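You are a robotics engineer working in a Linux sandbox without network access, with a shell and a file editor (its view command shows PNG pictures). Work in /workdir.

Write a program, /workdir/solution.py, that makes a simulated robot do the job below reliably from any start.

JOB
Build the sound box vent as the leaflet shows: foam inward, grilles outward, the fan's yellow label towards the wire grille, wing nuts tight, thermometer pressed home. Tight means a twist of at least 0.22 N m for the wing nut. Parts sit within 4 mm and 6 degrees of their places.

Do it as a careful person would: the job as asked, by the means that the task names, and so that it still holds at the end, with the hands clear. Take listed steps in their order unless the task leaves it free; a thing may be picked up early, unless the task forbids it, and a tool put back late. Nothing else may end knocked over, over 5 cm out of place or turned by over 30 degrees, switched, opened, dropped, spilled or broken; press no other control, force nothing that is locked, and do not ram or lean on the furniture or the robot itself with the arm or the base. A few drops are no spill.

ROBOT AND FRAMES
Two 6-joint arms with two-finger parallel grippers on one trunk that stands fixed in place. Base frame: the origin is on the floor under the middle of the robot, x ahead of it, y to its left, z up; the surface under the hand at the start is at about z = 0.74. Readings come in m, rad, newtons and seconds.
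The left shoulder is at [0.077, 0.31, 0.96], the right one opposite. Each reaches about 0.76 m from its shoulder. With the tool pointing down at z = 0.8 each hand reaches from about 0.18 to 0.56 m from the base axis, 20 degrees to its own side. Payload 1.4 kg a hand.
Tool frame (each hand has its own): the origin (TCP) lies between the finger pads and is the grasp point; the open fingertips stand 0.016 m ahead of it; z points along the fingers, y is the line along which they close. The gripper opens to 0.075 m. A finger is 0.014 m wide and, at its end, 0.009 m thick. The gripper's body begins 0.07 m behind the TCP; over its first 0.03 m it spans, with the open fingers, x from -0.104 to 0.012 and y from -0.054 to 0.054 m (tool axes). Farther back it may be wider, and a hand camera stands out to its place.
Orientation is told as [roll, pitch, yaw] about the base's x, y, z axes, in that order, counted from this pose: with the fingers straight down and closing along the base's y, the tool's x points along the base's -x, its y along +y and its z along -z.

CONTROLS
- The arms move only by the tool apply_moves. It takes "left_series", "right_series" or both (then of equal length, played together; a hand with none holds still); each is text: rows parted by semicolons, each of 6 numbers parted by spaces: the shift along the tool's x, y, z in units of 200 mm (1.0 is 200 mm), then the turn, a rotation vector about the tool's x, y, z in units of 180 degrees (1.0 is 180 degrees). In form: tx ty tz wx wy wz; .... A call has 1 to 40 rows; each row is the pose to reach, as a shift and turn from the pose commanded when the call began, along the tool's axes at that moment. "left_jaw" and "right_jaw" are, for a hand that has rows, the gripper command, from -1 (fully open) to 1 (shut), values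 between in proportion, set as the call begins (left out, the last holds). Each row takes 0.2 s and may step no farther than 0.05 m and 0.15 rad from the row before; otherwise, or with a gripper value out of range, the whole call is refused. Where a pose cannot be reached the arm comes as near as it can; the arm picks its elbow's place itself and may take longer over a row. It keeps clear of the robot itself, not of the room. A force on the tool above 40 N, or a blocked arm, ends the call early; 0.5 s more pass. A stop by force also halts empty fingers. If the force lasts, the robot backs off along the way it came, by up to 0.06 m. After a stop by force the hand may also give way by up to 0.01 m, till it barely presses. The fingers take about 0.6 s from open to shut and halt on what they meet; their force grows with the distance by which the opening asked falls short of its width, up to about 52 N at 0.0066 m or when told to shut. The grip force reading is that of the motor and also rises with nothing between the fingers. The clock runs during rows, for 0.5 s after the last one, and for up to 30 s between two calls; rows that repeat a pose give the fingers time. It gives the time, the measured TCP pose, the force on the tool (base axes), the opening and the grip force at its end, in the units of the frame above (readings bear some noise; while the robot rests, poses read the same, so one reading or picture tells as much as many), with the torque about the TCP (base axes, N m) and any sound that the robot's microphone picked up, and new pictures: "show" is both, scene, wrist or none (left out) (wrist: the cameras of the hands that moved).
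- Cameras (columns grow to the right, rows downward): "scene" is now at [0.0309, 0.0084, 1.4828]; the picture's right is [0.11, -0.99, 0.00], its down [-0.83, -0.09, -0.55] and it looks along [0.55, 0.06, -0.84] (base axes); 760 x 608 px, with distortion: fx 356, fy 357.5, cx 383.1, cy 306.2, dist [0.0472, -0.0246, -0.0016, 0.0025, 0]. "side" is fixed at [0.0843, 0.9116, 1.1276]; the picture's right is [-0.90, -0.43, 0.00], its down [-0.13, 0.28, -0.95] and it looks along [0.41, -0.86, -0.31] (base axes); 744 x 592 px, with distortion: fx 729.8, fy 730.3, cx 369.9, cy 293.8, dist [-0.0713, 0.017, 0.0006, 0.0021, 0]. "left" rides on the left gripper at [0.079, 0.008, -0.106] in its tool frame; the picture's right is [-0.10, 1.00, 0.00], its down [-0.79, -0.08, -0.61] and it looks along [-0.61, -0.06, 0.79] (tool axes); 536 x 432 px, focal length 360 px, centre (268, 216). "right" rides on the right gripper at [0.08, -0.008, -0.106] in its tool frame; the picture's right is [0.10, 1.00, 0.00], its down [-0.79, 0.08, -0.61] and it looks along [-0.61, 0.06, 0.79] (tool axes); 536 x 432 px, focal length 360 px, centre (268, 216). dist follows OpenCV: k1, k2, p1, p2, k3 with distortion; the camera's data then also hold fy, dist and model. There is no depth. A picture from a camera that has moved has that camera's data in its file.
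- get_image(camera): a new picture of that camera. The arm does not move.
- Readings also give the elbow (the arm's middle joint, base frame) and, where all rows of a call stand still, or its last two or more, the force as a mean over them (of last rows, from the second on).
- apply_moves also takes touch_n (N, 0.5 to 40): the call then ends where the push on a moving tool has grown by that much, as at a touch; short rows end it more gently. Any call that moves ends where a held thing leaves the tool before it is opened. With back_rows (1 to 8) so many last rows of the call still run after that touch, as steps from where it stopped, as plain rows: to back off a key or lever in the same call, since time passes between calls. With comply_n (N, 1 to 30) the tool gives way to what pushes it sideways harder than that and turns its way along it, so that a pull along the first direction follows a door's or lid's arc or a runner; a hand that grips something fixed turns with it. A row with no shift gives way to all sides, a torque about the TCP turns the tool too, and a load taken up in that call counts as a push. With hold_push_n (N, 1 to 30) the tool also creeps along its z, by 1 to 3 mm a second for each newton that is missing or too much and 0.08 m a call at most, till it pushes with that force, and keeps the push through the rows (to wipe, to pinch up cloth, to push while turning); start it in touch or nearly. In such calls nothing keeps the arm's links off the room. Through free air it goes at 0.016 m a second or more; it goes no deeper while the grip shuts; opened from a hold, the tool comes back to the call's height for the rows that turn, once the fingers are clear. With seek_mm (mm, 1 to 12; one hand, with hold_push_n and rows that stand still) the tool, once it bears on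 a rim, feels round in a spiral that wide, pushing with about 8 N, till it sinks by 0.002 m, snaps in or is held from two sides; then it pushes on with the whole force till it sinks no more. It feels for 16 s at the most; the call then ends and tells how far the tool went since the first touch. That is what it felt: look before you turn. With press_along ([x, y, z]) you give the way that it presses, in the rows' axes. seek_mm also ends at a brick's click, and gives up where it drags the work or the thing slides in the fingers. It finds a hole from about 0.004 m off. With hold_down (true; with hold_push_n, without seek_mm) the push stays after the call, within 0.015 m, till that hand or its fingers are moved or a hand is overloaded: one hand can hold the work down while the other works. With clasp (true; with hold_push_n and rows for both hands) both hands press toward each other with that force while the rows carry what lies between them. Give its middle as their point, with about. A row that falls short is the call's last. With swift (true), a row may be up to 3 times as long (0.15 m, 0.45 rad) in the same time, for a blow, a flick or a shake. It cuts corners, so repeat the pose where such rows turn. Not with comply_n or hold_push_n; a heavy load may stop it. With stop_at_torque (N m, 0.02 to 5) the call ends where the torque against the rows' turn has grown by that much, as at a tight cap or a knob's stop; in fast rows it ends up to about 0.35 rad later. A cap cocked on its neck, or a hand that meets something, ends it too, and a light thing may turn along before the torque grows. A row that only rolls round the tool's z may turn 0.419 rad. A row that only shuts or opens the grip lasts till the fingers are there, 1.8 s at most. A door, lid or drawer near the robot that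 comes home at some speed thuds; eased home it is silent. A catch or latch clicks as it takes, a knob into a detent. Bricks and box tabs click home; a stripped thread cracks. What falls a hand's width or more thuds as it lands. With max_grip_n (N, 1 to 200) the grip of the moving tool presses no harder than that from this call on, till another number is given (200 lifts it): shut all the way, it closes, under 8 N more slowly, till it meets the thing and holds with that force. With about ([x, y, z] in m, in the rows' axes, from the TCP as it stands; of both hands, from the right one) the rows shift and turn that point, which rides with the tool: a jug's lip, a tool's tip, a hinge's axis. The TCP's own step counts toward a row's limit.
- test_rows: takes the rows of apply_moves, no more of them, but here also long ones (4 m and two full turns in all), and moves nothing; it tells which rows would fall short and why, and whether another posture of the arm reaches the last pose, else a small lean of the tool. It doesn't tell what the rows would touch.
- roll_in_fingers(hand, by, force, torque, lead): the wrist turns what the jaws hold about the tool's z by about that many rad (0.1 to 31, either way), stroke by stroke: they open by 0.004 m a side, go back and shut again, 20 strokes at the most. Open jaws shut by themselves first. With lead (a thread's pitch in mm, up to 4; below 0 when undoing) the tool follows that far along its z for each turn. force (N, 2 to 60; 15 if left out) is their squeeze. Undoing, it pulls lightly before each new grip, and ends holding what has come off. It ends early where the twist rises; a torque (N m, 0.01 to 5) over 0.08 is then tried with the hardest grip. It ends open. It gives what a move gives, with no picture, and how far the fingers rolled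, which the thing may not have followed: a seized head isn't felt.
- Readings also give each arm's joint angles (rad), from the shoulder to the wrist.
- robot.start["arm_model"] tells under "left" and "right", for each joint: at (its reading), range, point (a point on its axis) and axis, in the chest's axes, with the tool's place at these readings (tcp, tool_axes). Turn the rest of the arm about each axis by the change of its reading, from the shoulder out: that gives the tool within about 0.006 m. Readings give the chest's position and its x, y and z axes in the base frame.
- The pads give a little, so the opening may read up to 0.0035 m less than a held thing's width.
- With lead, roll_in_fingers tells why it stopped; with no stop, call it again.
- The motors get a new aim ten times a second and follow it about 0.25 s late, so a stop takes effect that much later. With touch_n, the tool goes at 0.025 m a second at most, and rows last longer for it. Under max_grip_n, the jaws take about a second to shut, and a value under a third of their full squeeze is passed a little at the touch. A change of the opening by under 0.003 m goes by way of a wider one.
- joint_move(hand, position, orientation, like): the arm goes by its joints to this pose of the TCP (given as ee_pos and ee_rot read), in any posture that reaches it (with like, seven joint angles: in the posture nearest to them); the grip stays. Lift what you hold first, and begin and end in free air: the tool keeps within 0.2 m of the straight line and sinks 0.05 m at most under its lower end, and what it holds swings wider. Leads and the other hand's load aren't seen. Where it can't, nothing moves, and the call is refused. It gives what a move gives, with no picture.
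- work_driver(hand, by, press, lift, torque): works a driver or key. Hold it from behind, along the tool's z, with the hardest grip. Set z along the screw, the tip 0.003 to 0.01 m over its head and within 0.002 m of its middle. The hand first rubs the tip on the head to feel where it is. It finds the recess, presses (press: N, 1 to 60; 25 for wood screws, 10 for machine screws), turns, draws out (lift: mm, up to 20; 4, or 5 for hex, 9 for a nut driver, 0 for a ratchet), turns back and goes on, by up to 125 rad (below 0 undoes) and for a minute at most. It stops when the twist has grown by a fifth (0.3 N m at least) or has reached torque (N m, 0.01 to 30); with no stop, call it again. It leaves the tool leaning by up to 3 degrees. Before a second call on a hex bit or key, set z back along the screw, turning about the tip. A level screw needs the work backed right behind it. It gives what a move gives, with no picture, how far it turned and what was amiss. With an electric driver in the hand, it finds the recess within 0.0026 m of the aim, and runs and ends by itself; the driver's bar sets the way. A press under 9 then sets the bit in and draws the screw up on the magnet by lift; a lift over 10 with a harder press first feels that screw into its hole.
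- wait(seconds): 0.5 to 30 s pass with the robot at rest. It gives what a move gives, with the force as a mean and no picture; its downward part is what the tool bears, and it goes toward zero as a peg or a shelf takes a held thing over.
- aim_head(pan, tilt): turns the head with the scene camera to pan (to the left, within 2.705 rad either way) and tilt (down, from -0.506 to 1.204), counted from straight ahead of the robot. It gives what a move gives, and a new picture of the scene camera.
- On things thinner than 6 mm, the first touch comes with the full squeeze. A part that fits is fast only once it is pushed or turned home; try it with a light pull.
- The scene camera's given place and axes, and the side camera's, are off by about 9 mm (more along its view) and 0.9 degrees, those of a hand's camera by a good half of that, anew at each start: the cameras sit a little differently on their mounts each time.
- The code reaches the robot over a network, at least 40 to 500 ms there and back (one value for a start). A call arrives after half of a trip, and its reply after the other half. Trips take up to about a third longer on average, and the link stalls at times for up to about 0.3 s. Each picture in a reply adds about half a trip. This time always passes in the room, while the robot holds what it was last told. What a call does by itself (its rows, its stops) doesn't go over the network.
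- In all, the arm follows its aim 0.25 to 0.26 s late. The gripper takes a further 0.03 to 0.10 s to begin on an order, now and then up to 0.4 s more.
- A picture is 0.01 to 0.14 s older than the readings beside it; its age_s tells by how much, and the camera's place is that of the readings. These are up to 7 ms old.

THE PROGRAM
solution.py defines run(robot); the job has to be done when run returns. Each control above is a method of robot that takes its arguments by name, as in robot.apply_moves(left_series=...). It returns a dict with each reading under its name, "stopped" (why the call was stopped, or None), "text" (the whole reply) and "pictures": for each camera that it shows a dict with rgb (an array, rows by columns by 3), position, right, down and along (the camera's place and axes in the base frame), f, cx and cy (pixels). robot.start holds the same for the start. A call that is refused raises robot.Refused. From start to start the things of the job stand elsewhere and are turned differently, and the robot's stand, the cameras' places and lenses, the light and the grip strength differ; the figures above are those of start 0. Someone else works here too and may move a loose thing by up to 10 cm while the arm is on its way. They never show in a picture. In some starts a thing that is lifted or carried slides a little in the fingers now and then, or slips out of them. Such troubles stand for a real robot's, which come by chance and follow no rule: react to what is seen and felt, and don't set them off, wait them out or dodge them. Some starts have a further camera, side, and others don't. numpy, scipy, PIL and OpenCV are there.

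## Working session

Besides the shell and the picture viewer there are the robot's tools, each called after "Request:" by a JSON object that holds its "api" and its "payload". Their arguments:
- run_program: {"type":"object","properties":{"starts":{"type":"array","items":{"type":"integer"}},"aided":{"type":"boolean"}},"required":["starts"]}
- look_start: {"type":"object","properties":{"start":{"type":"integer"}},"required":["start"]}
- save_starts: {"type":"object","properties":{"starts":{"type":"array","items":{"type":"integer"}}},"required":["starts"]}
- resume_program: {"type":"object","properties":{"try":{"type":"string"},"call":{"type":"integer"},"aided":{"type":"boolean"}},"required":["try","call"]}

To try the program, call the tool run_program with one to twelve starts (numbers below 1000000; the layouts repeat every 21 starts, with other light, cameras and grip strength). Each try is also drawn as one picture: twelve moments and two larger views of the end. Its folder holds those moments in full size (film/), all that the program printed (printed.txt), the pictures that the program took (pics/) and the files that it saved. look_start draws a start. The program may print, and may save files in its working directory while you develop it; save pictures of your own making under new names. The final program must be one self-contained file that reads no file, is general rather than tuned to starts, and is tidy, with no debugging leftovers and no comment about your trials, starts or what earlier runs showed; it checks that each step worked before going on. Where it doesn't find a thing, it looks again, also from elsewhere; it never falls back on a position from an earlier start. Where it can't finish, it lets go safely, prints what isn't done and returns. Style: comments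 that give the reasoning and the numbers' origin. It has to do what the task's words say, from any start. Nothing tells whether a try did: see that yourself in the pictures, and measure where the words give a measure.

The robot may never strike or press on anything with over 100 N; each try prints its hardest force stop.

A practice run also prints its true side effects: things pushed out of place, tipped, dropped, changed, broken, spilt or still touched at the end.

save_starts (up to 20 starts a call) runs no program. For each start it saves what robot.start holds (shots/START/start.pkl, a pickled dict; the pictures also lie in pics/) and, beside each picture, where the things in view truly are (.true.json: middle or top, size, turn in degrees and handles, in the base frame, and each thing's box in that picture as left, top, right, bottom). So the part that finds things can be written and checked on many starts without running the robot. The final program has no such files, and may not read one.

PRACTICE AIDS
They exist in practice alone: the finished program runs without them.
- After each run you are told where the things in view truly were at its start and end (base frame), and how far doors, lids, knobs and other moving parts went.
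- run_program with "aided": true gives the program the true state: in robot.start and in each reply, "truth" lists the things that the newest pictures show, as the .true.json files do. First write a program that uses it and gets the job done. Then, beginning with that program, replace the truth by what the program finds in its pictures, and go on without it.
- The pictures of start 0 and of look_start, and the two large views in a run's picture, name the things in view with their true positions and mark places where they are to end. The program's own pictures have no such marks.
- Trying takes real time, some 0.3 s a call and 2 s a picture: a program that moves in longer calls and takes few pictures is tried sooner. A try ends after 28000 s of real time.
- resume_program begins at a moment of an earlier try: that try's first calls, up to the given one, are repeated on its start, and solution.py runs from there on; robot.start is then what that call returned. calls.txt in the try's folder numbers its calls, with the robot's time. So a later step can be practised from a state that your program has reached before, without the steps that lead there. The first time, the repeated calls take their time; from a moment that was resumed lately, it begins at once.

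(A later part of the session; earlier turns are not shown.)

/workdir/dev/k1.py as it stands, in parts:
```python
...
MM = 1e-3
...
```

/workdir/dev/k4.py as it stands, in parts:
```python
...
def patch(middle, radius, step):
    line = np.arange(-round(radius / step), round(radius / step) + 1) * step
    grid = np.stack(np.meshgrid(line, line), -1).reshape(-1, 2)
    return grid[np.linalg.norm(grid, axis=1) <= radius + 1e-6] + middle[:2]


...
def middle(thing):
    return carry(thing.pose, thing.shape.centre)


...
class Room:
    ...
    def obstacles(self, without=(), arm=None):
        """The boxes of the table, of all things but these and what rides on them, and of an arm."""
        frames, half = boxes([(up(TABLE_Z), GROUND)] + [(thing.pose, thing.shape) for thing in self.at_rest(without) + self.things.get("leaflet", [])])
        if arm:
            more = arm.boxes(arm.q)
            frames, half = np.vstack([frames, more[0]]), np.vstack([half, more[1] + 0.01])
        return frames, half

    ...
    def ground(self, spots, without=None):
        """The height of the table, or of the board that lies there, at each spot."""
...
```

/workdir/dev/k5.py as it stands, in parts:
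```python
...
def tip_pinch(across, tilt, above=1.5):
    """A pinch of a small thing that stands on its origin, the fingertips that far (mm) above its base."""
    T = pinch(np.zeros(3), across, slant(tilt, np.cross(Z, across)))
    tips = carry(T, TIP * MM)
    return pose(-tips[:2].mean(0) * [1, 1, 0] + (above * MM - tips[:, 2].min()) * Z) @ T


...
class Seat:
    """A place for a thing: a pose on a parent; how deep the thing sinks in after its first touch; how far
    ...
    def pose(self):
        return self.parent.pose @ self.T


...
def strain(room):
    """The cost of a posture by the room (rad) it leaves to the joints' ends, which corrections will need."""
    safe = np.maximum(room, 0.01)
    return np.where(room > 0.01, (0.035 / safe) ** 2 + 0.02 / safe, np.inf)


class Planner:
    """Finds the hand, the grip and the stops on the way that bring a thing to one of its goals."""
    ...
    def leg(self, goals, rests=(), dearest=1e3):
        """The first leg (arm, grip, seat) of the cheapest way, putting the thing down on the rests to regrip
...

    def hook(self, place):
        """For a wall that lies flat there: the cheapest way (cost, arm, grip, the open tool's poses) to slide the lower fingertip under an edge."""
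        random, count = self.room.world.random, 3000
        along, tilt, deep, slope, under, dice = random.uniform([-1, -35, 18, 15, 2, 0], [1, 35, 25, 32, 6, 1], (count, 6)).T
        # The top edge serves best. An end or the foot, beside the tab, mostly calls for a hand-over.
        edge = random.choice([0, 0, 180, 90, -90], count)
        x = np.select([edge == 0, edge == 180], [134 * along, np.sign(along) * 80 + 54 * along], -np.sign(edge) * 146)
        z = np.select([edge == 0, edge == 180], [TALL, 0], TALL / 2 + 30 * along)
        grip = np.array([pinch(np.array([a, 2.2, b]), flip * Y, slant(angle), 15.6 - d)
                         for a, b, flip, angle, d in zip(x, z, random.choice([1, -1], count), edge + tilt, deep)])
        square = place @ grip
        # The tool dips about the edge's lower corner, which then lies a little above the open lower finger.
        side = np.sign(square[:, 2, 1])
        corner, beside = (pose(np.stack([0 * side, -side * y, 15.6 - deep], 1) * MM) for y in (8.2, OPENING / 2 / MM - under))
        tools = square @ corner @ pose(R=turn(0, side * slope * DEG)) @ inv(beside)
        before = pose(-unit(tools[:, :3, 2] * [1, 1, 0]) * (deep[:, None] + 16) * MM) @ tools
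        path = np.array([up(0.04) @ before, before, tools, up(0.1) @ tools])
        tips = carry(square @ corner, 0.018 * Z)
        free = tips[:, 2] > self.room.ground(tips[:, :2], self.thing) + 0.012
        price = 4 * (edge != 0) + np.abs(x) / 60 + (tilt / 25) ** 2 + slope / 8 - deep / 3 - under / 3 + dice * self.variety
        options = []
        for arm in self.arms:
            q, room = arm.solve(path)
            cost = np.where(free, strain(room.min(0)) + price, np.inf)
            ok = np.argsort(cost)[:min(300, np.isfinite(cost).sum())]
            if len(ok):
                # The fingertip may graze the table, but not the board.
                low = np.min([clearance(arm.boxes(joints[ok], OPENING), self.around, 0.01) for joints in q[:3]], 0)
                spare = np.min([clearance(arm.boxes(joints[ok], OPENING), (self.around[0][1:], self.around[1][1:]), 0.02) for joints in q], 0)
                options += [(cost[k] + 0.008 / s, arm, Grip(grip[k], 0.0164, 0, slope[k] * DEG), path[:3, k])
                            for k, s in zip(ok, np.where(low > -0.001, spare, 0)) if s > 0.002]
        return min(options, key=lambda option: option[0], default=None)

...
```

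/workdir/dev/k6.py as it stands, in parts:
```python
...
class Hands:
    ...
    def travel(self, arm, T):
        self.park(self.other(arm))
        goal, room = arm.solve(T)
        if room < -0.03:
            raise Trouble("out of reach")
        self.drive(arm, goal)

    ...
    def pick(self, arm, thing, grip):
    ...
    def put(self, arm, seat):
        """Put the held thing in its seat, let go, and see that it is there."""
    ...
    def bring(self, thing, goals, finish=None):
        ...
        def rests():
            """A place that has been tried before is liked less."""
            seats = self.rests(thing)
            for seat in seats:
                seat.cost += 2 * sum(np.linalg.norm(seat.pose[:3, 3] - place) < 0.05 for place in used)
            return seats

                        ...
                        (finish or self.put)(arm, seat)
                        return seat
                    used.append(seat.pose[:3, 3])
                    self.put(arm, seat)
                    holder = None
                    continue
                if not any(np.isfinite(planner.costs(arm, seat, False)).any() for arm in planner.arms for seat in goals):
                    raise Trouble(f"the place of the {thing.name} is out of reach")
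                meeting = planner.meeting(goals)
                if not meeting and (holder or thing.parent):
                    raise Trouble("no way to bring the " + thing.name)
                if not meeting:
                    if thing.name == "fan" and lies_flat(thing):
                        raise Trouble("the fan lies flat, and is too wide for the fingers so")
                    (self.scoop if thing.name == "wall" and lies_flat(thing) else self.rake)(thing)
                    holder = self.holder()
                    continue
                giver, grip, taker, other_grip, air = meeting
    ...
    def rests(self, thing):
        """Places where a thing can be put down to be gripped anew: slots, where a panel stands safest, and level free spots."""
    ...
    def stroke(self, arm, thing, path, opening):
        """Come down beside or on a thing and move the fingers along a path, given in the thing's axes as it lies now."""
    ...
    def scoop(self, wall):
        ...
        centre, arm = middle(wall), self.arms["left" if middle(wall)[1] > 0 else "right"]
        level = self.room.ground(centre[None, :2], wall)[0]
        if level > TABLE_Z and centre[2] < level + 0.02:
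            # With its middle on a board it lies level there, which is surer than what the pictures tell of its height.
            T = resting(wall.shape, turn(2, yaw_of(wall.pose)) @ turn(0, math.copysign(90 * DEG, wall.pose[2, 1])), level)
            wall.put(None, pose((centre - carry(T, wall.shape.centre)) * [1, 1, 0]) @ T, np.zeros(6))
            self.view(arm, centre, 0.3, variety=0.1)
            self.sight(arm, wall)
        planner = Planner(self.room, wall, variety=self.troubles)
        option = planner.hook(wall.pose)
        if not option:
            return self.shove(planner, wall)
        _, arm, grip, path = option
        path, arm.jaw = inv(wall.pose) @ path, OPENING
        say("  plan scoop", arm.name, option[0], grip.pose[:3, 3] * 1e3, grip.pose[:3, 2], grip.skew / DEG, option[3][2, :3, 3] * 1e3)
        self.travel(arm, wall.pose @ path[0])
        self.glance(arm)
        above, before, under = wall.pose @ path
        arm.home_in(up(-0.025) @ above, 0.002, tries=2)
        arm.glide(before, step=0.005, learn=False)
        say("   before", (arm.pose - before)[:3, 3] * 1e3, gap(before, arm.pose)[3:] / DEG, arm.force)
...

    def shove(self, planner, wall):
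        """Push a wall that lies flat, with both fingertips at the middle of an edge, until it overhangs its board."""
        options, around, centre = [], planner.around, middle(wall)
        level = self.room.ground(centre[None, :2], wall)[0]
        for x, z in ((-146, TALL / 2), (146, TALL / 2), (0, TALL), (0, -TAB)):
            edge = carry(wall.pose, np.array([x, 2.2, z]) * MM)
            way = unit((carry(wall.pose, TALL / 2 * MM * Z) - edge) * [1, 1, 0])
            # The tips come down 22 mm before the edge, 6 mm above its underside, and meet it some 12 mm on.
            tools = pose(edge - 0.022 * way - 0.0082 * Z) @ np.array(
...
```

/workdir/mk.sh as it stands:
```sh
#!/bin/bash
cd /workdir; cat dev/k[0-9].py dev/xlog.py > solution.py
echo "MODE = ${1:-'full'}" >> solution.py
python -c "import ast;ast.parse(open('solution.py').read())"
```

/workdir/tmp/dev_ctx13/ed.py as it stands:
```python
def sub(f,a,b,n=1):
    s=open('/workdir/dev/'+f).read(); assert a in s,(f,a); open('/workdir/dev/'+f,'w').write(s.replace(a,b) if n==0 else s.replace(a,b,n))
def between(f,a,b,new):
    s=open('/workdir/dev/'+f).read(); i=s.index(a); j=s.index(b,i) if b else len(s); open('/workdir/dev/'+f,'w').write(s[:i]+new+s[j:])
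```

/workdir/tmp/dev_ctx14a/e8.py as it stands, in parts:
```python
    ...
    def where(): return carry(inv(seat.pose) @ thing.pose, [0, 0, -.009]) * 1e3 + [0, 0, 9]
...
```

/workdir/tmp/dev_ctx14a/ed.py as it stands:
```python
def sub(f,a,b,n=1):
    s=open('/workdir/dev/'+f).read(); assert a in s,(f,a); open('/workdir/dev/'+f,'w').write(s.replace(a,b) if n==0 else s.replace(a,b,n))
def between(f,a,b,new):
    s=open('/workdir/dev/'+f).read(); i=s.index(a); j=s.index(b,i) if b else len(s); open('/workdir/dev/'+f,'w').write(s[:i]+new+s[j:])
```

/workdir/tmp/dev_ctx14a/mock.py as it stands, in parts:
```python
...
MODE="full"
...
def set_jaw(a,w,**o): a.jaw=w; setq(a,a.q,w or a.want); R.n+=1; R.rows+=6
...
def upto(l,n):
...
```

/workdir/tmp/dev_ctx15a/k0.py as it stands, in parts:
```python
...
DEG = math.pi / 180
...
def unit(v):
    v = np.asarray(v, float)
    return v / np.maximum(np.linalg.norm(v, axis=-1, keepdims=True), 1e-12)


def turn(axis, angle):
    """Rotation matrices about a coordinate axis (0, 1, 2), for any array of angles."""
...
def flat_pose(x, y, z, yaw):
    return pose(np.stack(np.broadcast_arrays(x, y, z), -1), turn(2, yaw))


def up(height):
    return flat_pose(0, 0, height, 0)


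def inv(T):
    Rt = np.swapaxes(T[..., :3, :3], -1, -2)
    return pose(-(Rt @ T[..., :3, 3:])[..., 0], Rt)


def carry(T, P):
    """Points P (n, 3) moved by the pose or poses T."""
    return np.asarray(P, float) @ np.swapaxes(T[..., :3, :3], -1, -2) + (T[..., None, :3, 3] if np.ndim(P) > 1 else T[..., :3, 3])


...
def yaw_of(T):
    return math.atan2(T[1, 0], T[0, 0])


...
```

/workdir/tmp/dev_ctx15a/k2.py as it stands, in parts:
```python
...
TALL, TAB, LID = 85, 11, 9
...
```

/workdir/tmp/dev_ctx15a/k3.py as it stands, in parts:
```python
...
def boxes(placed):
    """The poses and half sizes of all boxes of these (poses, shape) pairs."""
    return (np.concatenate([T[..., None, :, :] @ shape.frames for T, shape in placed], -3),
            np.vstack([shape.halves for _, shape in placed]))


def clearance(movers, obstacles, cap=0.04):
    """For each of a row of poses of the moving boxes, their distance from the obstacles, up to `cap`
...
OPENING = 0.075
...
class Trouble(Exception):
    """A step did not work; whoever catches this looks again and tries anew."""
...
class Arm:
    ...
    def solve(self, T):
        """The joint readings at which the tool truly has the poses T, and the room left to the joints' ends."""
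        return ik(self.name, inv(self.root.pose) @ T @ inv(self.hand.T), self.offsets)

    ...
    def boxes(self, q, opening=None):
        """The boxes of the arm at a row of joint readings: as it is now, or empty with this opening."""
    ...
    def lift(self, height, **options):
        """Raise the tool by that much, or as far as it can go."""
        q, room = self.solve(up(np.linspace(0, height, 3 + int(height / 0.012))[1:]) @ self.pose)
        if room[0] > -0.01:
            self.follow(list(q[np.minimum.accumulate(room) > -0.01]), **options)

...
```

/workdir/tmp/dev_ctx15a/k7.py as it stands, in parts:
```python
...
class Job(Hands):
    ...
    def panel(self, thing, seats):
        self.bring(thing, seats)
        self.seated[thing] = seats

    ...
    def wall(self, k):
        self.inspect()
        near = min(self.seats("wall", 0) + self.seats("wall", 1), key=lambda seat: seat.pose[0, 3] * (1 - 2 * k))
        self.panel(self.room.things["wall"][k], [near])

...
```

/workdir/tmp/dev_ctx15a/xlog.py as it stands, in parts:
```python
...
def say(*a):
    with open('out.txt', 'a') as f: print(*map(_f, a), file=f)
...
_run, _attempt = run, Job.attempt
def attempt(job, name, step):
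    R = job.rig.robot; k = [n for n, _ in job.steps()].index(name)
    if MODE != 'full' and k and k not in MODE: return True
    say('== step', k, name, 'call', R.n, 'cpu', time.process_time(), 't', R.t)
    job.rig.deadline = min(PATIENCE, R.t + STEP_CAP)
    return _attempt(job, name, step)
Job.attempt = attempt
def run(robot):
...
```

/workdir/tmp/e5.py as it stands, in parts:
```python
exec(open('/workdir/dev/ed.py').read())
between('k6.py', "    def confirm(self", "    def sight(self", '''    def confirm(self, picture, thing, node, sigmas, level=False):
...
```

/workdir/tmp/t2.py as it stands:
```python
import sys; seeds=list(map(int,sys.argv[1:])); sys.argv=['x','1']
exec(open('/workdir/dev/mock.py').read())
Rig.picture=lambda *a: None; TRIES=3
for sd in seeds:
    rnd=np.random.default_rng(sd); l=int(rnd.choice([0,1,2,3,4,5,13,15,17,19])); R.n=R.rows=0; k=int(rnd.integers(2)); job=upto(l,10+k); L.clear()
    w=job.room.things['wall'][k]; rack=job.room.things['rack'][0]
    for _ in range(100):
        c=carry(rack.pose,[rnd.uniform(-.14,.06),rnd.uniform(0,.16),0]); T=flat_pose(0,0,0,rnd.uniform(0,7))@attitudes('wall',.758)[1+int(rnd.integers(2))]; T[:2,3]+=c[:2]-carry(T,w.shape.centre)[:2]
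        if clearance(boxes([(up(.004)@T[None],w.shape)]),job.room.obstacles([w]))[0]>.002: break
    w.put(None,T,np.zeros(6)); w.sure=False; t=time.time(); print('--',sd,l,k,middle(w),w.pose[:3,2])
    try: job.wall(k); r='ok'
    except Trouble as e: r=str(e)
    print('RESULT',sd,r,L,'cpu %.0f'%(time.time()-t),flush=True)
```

```bash
cd /workdir; export OMP_NUM_THREADS=1 OPENBLAS_NUM_THREADS=1; python - <<'EOF'
exec(open('/workdir/dev/ed.py').read())
sub('k5.py','random.uniform([-1, -35, 18, 15, 2, 0], [1, 35, 25, 32, 6, 1], (count, 6))','random.uniform([-1, -35, 16, 15, 2, 0], [1, 35, 25, 38, 6, 1], (count, 6))')
sub('k5.py','self.room.world.random, 3000\n        along','self.room.world.random, 8000\n        along')
sub('k5.py','min(300, np.isfinite(cost).sum())]\n            if len(ok):\n                # The fingertip','min(1200, np.isfinite(cost).sum())]\n            if len(ok):\n                # The fingertip')
sub('k5.py','''    def hook(self, place):
        """For a wall that lies flat there: the cheapest way''','''    def hook(self):
        """For a wall that lies flat: the cheapest way''')
sub('k5.py','square = place @ grip\n','square = self.thing.pose @ grip\n')
sub('k6.py','''        planner = Planner(self.room, wall, variety=self.troubles)
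        option = planner.hook(wall.pose)
        if not option:
            return self.shove(planner, wall)
''','''        option = Planner(self.room, wall, variety=self.troubles).hook()
        if not option:
            return self.shove(wall)
''')
between('k6.py','    def shove(self',None,'''    def shove(self, wall):
        """Push a wall that lies flat on the rack, with both fingertips at the middle of an edge, towards the rack's outer side.
        There, some 0.54 m ahead of the robot, it overhangs where a level hand has room."""
        rack, around, centre, options = self.room.things["rack"][0], self.room.obstacles([wall]), middle(wall), []
        goal = carry(rack.pose, np.array([np.clip(0.54 - rack.pose[0, 3], -0.11, 0.11), 0.155, 0]))
        for x, z in ((-146, TALL / 2), (146, TALL / 2), (0, TALL), (0, -TAB)):
            edge = carry(wall.pose, np.array([x, 2.2, z]) * MM)
            way = unit((carry(wall.pose, TALL / 2 * MM * Z) - edge) * [1, 1, 0])
            # The tips come down 22 mm before the edge, 6 mm above its underside.
            tools = pose(edge - 0.022 * way - 0.0082 * Z) @ np.array(
                [tip_pinch(flip * np.cross(Z, way), tilt, 6) for flip in (1, -1) for tilt in range(-32, 33, 8)])
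            for length in np.arange(0.02, 0.15, 0.01):
                # The wall's middle has to stay 20 mm within the rack, or it would tip off.
                if self.room.ground(patch(centre + length * way, 0.02, 0.02), wall).min() < goal[2] - 0.002 or \\
                        clearance(boxes([(pose(0.008 * Z + length * way) @ wall.pose[None], wall.shape)]), around)[0] < 0.004:
                    break
                gain = np.linalg.norm(goal - centre) - np.linalg.norm(goal - centre - length * way)
                # The tips' own width and the joints' give leave about 18 mm of their way without effect.
                path = np.array([up(0.04) @ tools, tools, pose((length + 0.018) * way) @ tools])
                for arm in self.arms.values() if gain > 0.008 else ():
                    q, room = arm.solve(path)
                    spare = np.min([clearance(arm.boxes(joints, 0.05), around, 0.02) for joints in q], 0)
                    clear = (spare > 0.002) & (clearance(arm.boxes(q[1], 0.05), boxes([(wall.pose, wall.shape)])) > 0.002)
                    cost = np.where(clear, strain(room.min(0)) + 3 * tools[:, 2, 2] - 100 * gain, np.inf)
                    options += [(cost.min(), arm, path[1:, cost.argmin()])] * bool(np.isfinite(cost.min()))
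        if not options:
            raise Trouble("the wall lies flat where no finger gets under it")
        _, arm, path = min(options, key=lambda option: option[0])
        say("  plan shove", arm.name, len(options), _, path[:, :3, 3] * 1e3, path[0, :3, 2])
        self.stroke(arm, wall, inv(wall.pose) @ path, 0.05)
''')
sub('k6.py','''                meeting = planner.meeting(goals)
''','''                # A grip that is of no use anywhere is handed over even if the other hand cannot finish the way.
                meeting = planner.meeting(goals) or holder and planner.meeting(rests()[::5])
''')
sub('k7.py','''        self.panel(self.room.things["wall"][k], [near])''','''        # Should one have fallen, the other goes first, which makes room on the rack.
        self.panel(min((wall for wall in self.room.things["wall"] if wall not in self.seated), key=lambda wall: wall.parent is None), [near])''')
EOF
sed -i 's/k=int(rnd.integers(2)); job=upto(l,10+k)/k=1; job=upto(l,10+k)/; s/TRIES=3/TRIES=2/' tmp/t2.py
(timeout 200 python tmp/t2.py 1 2 3 4 5 6 > tmp/o1.txt 2>&1 &  timeout 200 python tmp/t2.py 7 8 9 10 11 12 > tmp/o2.txt 2>&1; wait); grep -v "plan drag\|plan floor" tmp/o1.txt tmp/o2.txt -h | cut -c1-170
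```

```text
-- 1 4 1 [0.62 0.35 0.77] [-0.35  0.94  0.  ]
  TROUBLE the wall lies flat where no finger gets under it 12
  TROUBLE the wall lies flat where no finger gets under it 15
RESULT 1 the wall lies flat where no finger gets under it [] cpu 16
-- 2 17 1 [0.38 0.36 0.77] [ 0.6 -0.8  0. ]
  plan scoop left -0.06106 [119.9 2.2 8.6] [-0.0 0.0 1.0] 16.88 [464.4 442.2 788.6]
  meeting left [0.0 -1.0 -0.0 -0.0 0.0 1.0] [0.0 1.0 0.0 0.7 0.0 -0.7] [375.9 136.8 1080.7] 0.32 [10.9 10.3 131.0 -61.6 -59.2 95.0] [28.3 24.1 103.8 -36.7 55.5 -82.5]
  plan wall ((right [-12.0 2.2 73.0] [0.7 -0.0 -0.7] floor429,-8,88)) 6.06 2 0
RESULT 2 ok ['walL', 'OVER', 'walR'] cpu 15
-- 3 17 1 [0.37 0.35 0.77] [-0.8   0.59  0.  ]
  plan scoop left -4.85 [-95.0 2.2 76.1] [0.2 0.0 -1.0] 17.83 [399.3 445.6 787.4]
  plan wall ((left [-95.0 2.2 76.1] [0.2 -0.0 -1.0] table420,325,100) (left [0.0 2.2 73.0] [-0.4 -0.0 -0.9] floor429,-8,88)) 7.01 3 0
  plan wall ((left [0.0 2.2 73.0] [-0.4 -0.0 -0.9] floor429,-8,88)) 3.22 2 0
RESULT 3 ok ['walL', 'walL'] cpu 11
-- 4 15 1 [0.41 0.43 0.77] [-0.54  0.84  0.  ]
  plan scoop left -4.61 [83.8 2.2 77.3] [0.2 0.0 -1.0] 17.85 [461.7 497.4 787.5]
  plan wall ((left [83.8 2.2 77.3] [0.2 -0.0 -1.0] table420,350,100) (left [12.0 2.2 73.0] [-0.4 -0.0 -0.9] floor432,-28,88)) 7.19 3 0
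  plan wall ((left [12.0 2.2 73.0] [-0.4 -0.0 -0.9] floor432,-28,88)) 3.50 2 0
RESULT 4 ok ['walL', 'walL'] cpu 18
-- 5 13 1 [0.47 0.26 0.77] [-0.91 -0.42  0.  ]
  plan scoop left 1.67 [139.8 2.2 11.8] [-1.0 -0.0 -0.3] 17.62 [441.9 385.7 788.2]
  meeting left [-0.0 1.0 0.0 -1.0 0.0 -0.3] [0.0 1.0 0.0 0.1 0.0 -1.0] [389.4 142.9 913.3] 0.57 [13.0 -32.4 142.4 33.4 -33.2 73.9] [53.5 12.2 132.3 -32.8 7.7 51.3]
  plan wall ((right [-12.0 2.2 73.0] [0.1 -0.0 -1.0] floor416,-63,90)) 2.42 2 0
RESULT 5 ok ['walL', 'OVER', 'walR'] cpu 26
-- 6 4 1 [0.5  0.38 0.77] [-0.5  -0.87  0.  ]
  plan scoop left 1.38 [131.8 2.2 83.6] [-0.4 -0.0 -0.9] 33.96 [379.2 418.9 786.2]
  plan wall ((left [131.8 2.2 83.6] [-0.4 -0.0 -0.9] rack572,439,-179) (left [0.0 2.2 73.0] [-0.4 -0.0 -0.9] floor475,90,81)) 5.93 3 0
  plan wall ((left [0.0 2.2 73.0] [-0.4 -0.0 -0.9] floor475,90,81)) 3.44 2 0
RESULT 6 ok ['walL', 'walL'] cpu 10
-- 7 19 1 [0.59 0.47 0.77] [-1.   -0.01  0.  ]
  plan scoop left -4.47 [110.2 2.2 76.4] [-0.1 -0.0 -1.0] 16.20 [554.8 579.1 789.5]
  plan wall ((left [110.2 2.2 76.4] [-0.1 -0.0 -1.0] table470,425,120) (left [24.0 2.2 73.0] [-0.1 -0.0 -1.0] floor461,38,84)) 6.81 3 0
  plan wall ((left [24.0 2.2 73.0] [-0.1 -0.0 -1.0] floor461,38,84)) 3.10 2 0
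RESULT 7 ok ['walL', 'walL'] cpu 13
-- 8 15 1 [0.5  0.32 0.77] [-0.69 -0.72  0.  ]
  plan shove left 17 -8.58 [456.1 273.3 780.6 530.8 351.3 780.6] [0.1 0.1 -1.0]
  plan scoop left 0.24 [-136.8 2.2 34.3] [1.0 0.0 -0.1] 17.50 [490.0 492.0 788.7]
  meeting left [-0.0 -1.0 0.0 1.0 0.0 -0.1] [0.0 1.0 0.0 0.3 0.0 -1.0] [401.6 27.5 997.4] 0.19 [-6.4 -31.1 161.9 -25.8 -46.4 84.8] [54.6 -6.5 156.2 -48.8 -36.1 -104.4]
  plan wall ((right [-0.0 2.2 73.0] [0.3 0.0 -1.0] floor432,-28,88)) 2.60 2 0
RESULT 8 ok ['walL', 'OVER', 'walR'] cpu 33
-- 9 4 1 [0.49 0.42 0.77] [0.74 0.67 0.  ]
  plan scoop left 0.94 [-139.3 2.2 68.1] [1.0 0.0 0.3] 15.34 [427.3 538.8 789.1]
  meeting left [0.0 1.0 0.0 1.0 0.0 0.3] [0.0 1.0 0.0 0.4 0.0 -0.9] [364.8 -99.9 912.9] 0.56 [-84.3 7.4 128.2 -28.9 47.7 -34.4] [6.2 -13.3 135.2 22.8 32.1 -60.4]
  meeting right [-0.0 1.0 0.0 0.4 -0.0 -0.9] [0.0 1.0 0.0 -0.5 -0.0 -0.8] [334.0 -40.5 1001.1] 0.60 [73.4 -12.0 118.4 33.1 -47.5 13.0] [-29.6 -13.6 112.7 39.3 -19.0 81.4]
  plan wall ((left [84.0 2.2 73.0] [-0.5 -0.0 -0.8] table495,425,120) (left [-12.0 2.2 73.0] [-0.1 -0.0 -1.0] floor475,90,81)) 6.92 3 0
RESULT 9 the wall could not be put in its place ['walL', 'OVER', 'walR', 'OVER', 'walL'] cpu 24
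-- 10 15 1 [0.35 0.4  0.77] [-0.86  0.5   0.  ]
  plan scoop left -3.39 [125.0 2.2 80.1] [-0.2 -0.0 -1.0] 15.66 [378.0 524.2 787.9]
  plan wall ((left [125.0 2.2 80.1] [-0.2 -0.0 -1.0] table420,350,120) (left [12.0 2.2 73.0] [-0.4 -0.0 -0.9] floor432,-28,88)) 7.16 3 0
  plan wall ((left [12.0 2.2 73.0] [-0.4 -0.0 -0.9] floor432,-28,88)) 3.48 2 0
RESULT 10 ok ['walL', 'walL'] cpu 20
-- 11 1 1 [0.52 0.37 0.77] [ 0.2  -0.98  0.  ]
  plan scoop left 6.90 [-145.2 2.2 19.3] [0.9 0.0 0.5] 33.58 [390.0 357.3 785.9]
  meeting left [0.0 -1.0 0.0 0.9 -0.0 0.5] [0.0 1.0 0.0 0.4 0.0 -0.9] [399.7 23.9 1097.7] 0.36 [-30.7 -45.1 145.1 -0.7 -21.3 97.4] [28.4 -21.0 139.2 -17.9 15.5 -96.9]
  plan wall ((right [-12.0 2.2 73.0] [0.4 0.0 -0.9] floor416,50,90)) 2.87 2 0
RESULT 11 ok ['walL', 'OVER', 'walR'] cpu 15
-- 12 13 1 [0.49 0.31 0.77] [ 0.02 -1.    0.  ]
  plan shove left 8 -6.60 [320.3 301.5 780.6 388.2 302.8 780.6] [0.1 0.0 -1.0]
  TROUBLE the wall lies flat where no finger gets under it 20
  TROUBLE the wall lies flat where no finger gets under it 22
RESULT 12 the wall lies flat where no finger gets under it [] cpu 34
```

```bash
cd /workdir; export OMP_NUM_THREADS=1 OPENBLAS_NUM_THREADS=1; python - <<'EOF'
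exec(open('/workdir/dev/ed.py').read())
sub('xlog.py','''    return _attempt(job, name, step)
''','''    if MODE != 'full' and 'drop' in MODE and k == 11: drop(job)
    return _attempt(job, name, step)
def drop(job):
    w = next(w for w in job.room.things['wall'] if w not in job.seated); rack = job.room.things['rack'][0]
    arm, grip, seat = Planner(job.room, w).leg([Seat(w.parent, w.T)])
    job.pick(arm, w, grip)
    toward = 1 if rack.pose[0, 3] < 0.5 else -1     # falls towards the robot (top near) or away
    at = carry(rack.pose, np.array([-0.02 if toward > 0 else -0.08, 0.075 if toward > 0 else 0.11, 0.03]))
    opts = [(min(arm.solve(T @ inv(w.pose) @ arm.pose)[1], .2) - .001 * abs(a % 180 - 100), T) for a in (70, 85, 100, 115, 250, 265, 280, 295) for t in (28, -28)
            for T in [flat_pose(*at, a * DEG) @ pose(R=turn(0, t * DEG))] if T[0, 2] * toward < 0]
    room, T = max(opts, key=lambda o: o[0]); say('   DROP', room, T[:3, 3] * 1e3, T[:3, 2])
    job.travel(arm, T @ inv(w.pose) @ arm.pose); arm.set_jaw(OPENING); arm.held = None; arm.lift(0.08, learn=False)
    x, y = middle(w)[:2]; w.put(None, flat_pose(x, y, .758, yaw_of(w.pose)), np.zeros(6)); w.sure = False
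''')
EOF
cat > tmp/t5.py <<'EOF'
import sys; sys.argv=['x','1']
exec(open('/workdir/dev/mock.py').read())
for l in (15,19):
    job=upto(l,11); print(job.room.things['rack'][0].pose[:3,3]); _s2=say; say=_s; drop(job); say=_s2
EOF
python tmp/t5.py 2>&1 | grep -v "width\|lifted" | cut -c1-200; ./mk.sh "(1,10,11,'drop')"
```

```text
[0.45 0.27 0.76]
  plan wall ((left [0.0 2.2 73.0] [0.1 0.0 -1.0] rack443,441,2)) 2.45 2 0
Traceback (most recent call last):
  File "/workdir/tmp/t5.py", line 4, in <module>
    job=upto(l,11); print(job.room.things['rack'][0].pose[:3,3]); _s2=say; say=_s; drop(job); say=_s2
                                                                                   ~~~~^^^^^
  File "<string>", line 62, in drop
  File "/workdir/dev/k6.py", line 198, in pick
    self.take(arm, thing, grip)
    ~~~~~~~~~^^^^^^^^^^^^^^^^^^
  File "/workdir/dev/k6.py", line 157, in take
    self.travel(arm, aim(height))
    ~~~~~~~~~~~^^^^^^^^^^^^^^^^^^
  File "/workdir/dev/k6.py", line 49, in travel
    self.drive(arm, goal)
    ~~~~~~~~~~^^^^^^^^^^^
  File "/workdir/dev/k6.py", line 36, in drive
    arm.follow(arm.route(goal, self.room.obstacles([arm.held], self.other(arm))), jaw=arm.jaw)
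    ~~~~~~~~~~^^^^^^^^^^^^^^^^^^^^^^^^^^^^^^^^^^^^^^^^^^^^^^^^^^^^^^^^^^^^^^^^^^^^^^^^^^^^^^^^
  File "<string>", line 18, in follow
AttributeError: type object 'R' has no attribute 'rows'
```

```bash
cd /workdir; export OMP_NUM_THREADS=1 OPENBLAS_NUM_THREADS=1; sed -i 's/    job=upto(l,11)/    R.n=R.rows=0; job=upto(l,11)/' tmp/t5.py; python tmp/t5.py 2>&1 | grep -v "width\|lifted" | cut -c1-200; ./mk.sh "(1,10,11,'drop')"; tail -3 solution.py
```

```text
[0.45 0.27 0.76]
  plan wall ((left [0.0 2.2 73.0] [0.1 0.0 -1.0] rack443,441,2)) 2.45 2 0
   DROP 0.20 [426.4 345.3 788.0] [-0.5 -0.1 0.9]
  plan drag [461.0 94.0] 0.008 60 ([405.0 44.0 84.0])
  plan floor ((left [0.0 74.0 9.0] [0.0 0.0 -1.0] table405,44,84)) 20.58 2 0
[0.55 0.34 0.76]
  plan wall ((left [-12.0 2.2 73.0] [0.4 0.0 -0.9] rack545,515,1)) 2.98 2 0
   DROP -0.16 [466.1 453.6 788.0] [0.4 -0.2 0.9]
Traceback (most recent call last):
  File "/workdir/tmp/t5.py", line 4, in <module>
    R.n=R.rows=0; job=upto(l,11); print(job.room.things['rack'][0].pose[:3,3]); _s2=say; say=_s; drop(job); say=_s2
                                                                                                 ~~~~^^^^^
  File "<string>", line 68, in drop
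  File "/workdir/dev/k6.py", line 48, in travel
    raise Trouble("out of reach")
Trouble: out of reach
    finally:
        pickle.dump(R.log, open('log.pkl', 'wb'))
MODE = (1,10,11,'drop')
```

```bash
cd /workdir; export OMP_NUM_THREADS=1 OPENBLAS_NUM_THREADS=1; python - <<'EOF'
exec(open('/workdir/dev/ed.py').read())
sub('xlog.py','for a in (70, 85, 100, 115, 250, 265, 280, 295) for t in (28, -28)','for a in (40, 55, 70, 85, 100, 115, 130, 220, 235, 250, 265, 280, 295, 310) for t in (20, -20)')
sub('xlog.py','-0.02 if toward > 0 else -0.08','-0.02 if toward > 0 else -0.09')
EOF
python tmp/t5.py 2>&1 | grep -v "width\|lifted" | cut -c1-200; ./mk.sh "(1,10,11,'drop')"
```

```text
[0.45 0.27 0.76]
  plan wall ((left [0.0 2.2 73.0] [0.1 0.0 -1.0] rack443,441,2)) 2.45 2 0
   DROP 0.20 [426.4 345.3 788.0] [-0.3 -0.1 0.9]
  plan drag [461.0 94.0] 0.008 60 ([405.0 44.0 84.0])
  plan floor ((left [0.0 74.0 9.0] [0.0 0.0 -1.0] table405,44,84)) 20.58 2 0
[0.55 0.34 0.76]
  plan wall ((left [-12.0 2.2 73.0] [0.4 0.0 -0.9] rack545,515,1)) 2.98 2 0
   DROP 0.16 [456.1 453.4 788.0] [0.3 -0.2 0.9]
```

Request:
{"api": "run_program", "payload": {"starts": [246,271], "aided": true}}

```text
start 246: the program ran to its end; ended at 508 s after 162 calls; force stops 0; side effects: none; picture: runs/036_start246/film.png
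truly, at the start (base frame, m): vent floor middle [0.376, -0.026, 0.807], turned -92.0 degrees; side wall middle [0.444, 0.444, 0.797], turned 2.0 degrees; side wall middle [0.445, 0.389, 0.797], turned 2.0 degrees; foam baffle middle [0.342, 0.325, 0.797], turned 2.0 degrees; foam baffle middle [0.686, 0.307, 0.788], turned 175.0 degrees; foam baffle middle [0.657, 0.243, 0.788], turned 91.0 degrees; louvre panel middle [0.331, 0.267, 0.797], turned 2.0 degrees; wire grille panel middle [0.567, 0.273, 0.797], turned 2.0 degrees; blue dust filter middle [0.449, 0.271, 0.797], turned 2.0 degrees; cooling fan middle [0.449, -0.264, 0.818], turned 122.0 degrees; vent lid middle [0.59, 0.0, 0.755], turned -90.0 degrees; rubber buffer middle [0.314, -0.257, 0.782], turned -87.0 degrees; rubber buffer middle [0.317, -0.312, 0.782], turned -87.0 degrees; rubber buffer middle [0.32, -0.367, 0.782], turned -87.0 degrees; rubber buffer middle [0.324, -0.422, 0.782], turned -87.0 degrees; wing nut middle [0.374, -0.254, 0.787], turned 3.0 degrees
truly, at the end (base frame, m): vent floor middle [0.376, -0.026, 0.807], turned -92.0 degrees; side wall middle [0.429, -0.028, 0.795], turned 88.0 degrees; side wall middle [0.322, -0.024, 0.795], turned -92.0 degrees; foam baffle middle [0.342, 0.325, 0.797], turned 2.0 degrees; foam baffle middle [0.686, 0.307, 0.788], turned 175.0 degrees; foam baffle middle [0.657, 0.243, 0.788], turned 91.0 degrees; louvre panel middle [0.331, 0.267, 0.797], turned 2.0 degrees; wire grille panel middle [0.567, 0.273, 0.797], turned 2.0 degrees; blue dust filter middle [0.453, 0.189, 0.746], turned 0.0 degrees; cooling fan middle [0.449, -0.264, 0.818], turned 122.0 degrees; vent lid middle [0.59, 0.0, 0.755], turned -90.0 degrees; rubber buffer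 middle [0.314, -0.257, 0.782], turned -87.0 degrees; rubber buffer middle [0.317, -0.312, 0.782], turned -87.0 degrees; rubber buffer middle [0.32, -0.367, 0.782], turned -87.0 degrees; rubber buffer middle [0.324, -0.422, 0.782], turned -87.0 degrees; wing nut middle [0.374, -0.254, 0.787], turned 3.0 degrees
The vent is built.

start 271: the program ran to its end; ended at 603 s after 171 calls; force stops 0; side effects: sv side0 on the floor; picture: runs/036_start271/film.png
truly, at the start (base frame, m): vent floor middle [0.461, 0.094, 0.807], turned 93.0 degrees; side wall middle [0.545, 0.518, 0.797], turned 1.0 degrees; side wall middle [0.546, 0.463, 0.797], turned 1.0 degrees; foam baffle middle [0.442, 0.4, 0.797], turned 1.0 degrees; foam baffle middle [0.521, 0.605, 0.788], turned 24.0 degrees; foam baffle middle [0.778, 0.343, 0.788], turned 64.0 degrees; louvre panel middle [0.43, 0.341, 0.797], turned 1.0 degrees; wire grille panel middle [0.666, 0.346, 0.797], turned 1.0 degrees; blue dust filter middle [0.548, 0.345, 0.797], turned 1.0 degrees; cooling fan middle [0.603, -0.208, 0.818], turned 6.0 degrees; vent lid middle [0.705, 0.121, 0.755], turned -92.0 degrees; rubber buffer middle [0.455, -0.181, 0.782], turned -84.0 degrees; rubber buffer middle [0.46, -0.235, 0.782], turned -84.0 degrees; rubber buffer middle [0.466, -0.29, 0.782], turned -84.0 degrees; rubber buffer middle [0.471, -0.345, 0.782], turned -84.0 degrees; wing nut middle [0.514, -0.175, 0.787], turned 6.0 degrees
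truly, at the end (base frame, m): vent floor middle [0.461, 0.094, 0.807], turned 93.0 degrees; side wall middle [-0.183, 0.574, 0.008], turned 65.0 degrees; side wall middle [0.407, 0.091, 0.795], turned -87.0 degrees; foam baffle middle [0.486, 0.448, 0.77], turned 60.0 degrees; foam baffle middle [0.501, 0.656, 0.75], turned 29.0 degrees; foam baffle middle [0.778, 0.343, 0.788], turned 64.0 degrees; louvre panel middle [0.432, 0.333, 0.798], turned 1.0 degrees; wire grille panel middle [0.666, 0.346, 0.797], turned 1.0 degrees; blue dust filter middle [0.548, 0.345, 0.797], turned 1.0 degrees; cooling fan middle [0.603, -0.208, 0.818], turned 6.0 degrees; vent lid middle [0.705, 0.121, 0.755], turned -92.0 degrees; rubber buffer middle [0.455, -0.181, 0.782], turned -84.0 degrees; rubber buffer middle [0.46, -0.235, 0.782], turned -84.0 degrees; rubber buffer middle [0.466, -0.29, 0.782], turned -84.0 degrees; rubber buffer middle [0.471, -0.345, 0.782], turned -84.0 degrees; wing nut middle [0.514, -0.175, 0.787], turned 6.0 degrees
side wall 2 of 2: the wall lies flat where no finger gets under it
side wall 2 of 2: the wall lies flat where no finger gets under it
Not done: side wall 2 of 2, lid, buffer 1 of 4, buffer 2 of 4, buffer 3 of 4, buffer 4 of 4, wing nut started 1 of 4, wing nut started 2 of 4, wing nut started 3 of 4, wing nut started 4 of 4, wing nut tight 1 of 4, wing nut tight 2 of 4, wing nut tight 3 of 4, wing nut tight 4 of 4, wing nut still tight 1 of 2, wing nut still tight 2 of 2, thermometer.
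```

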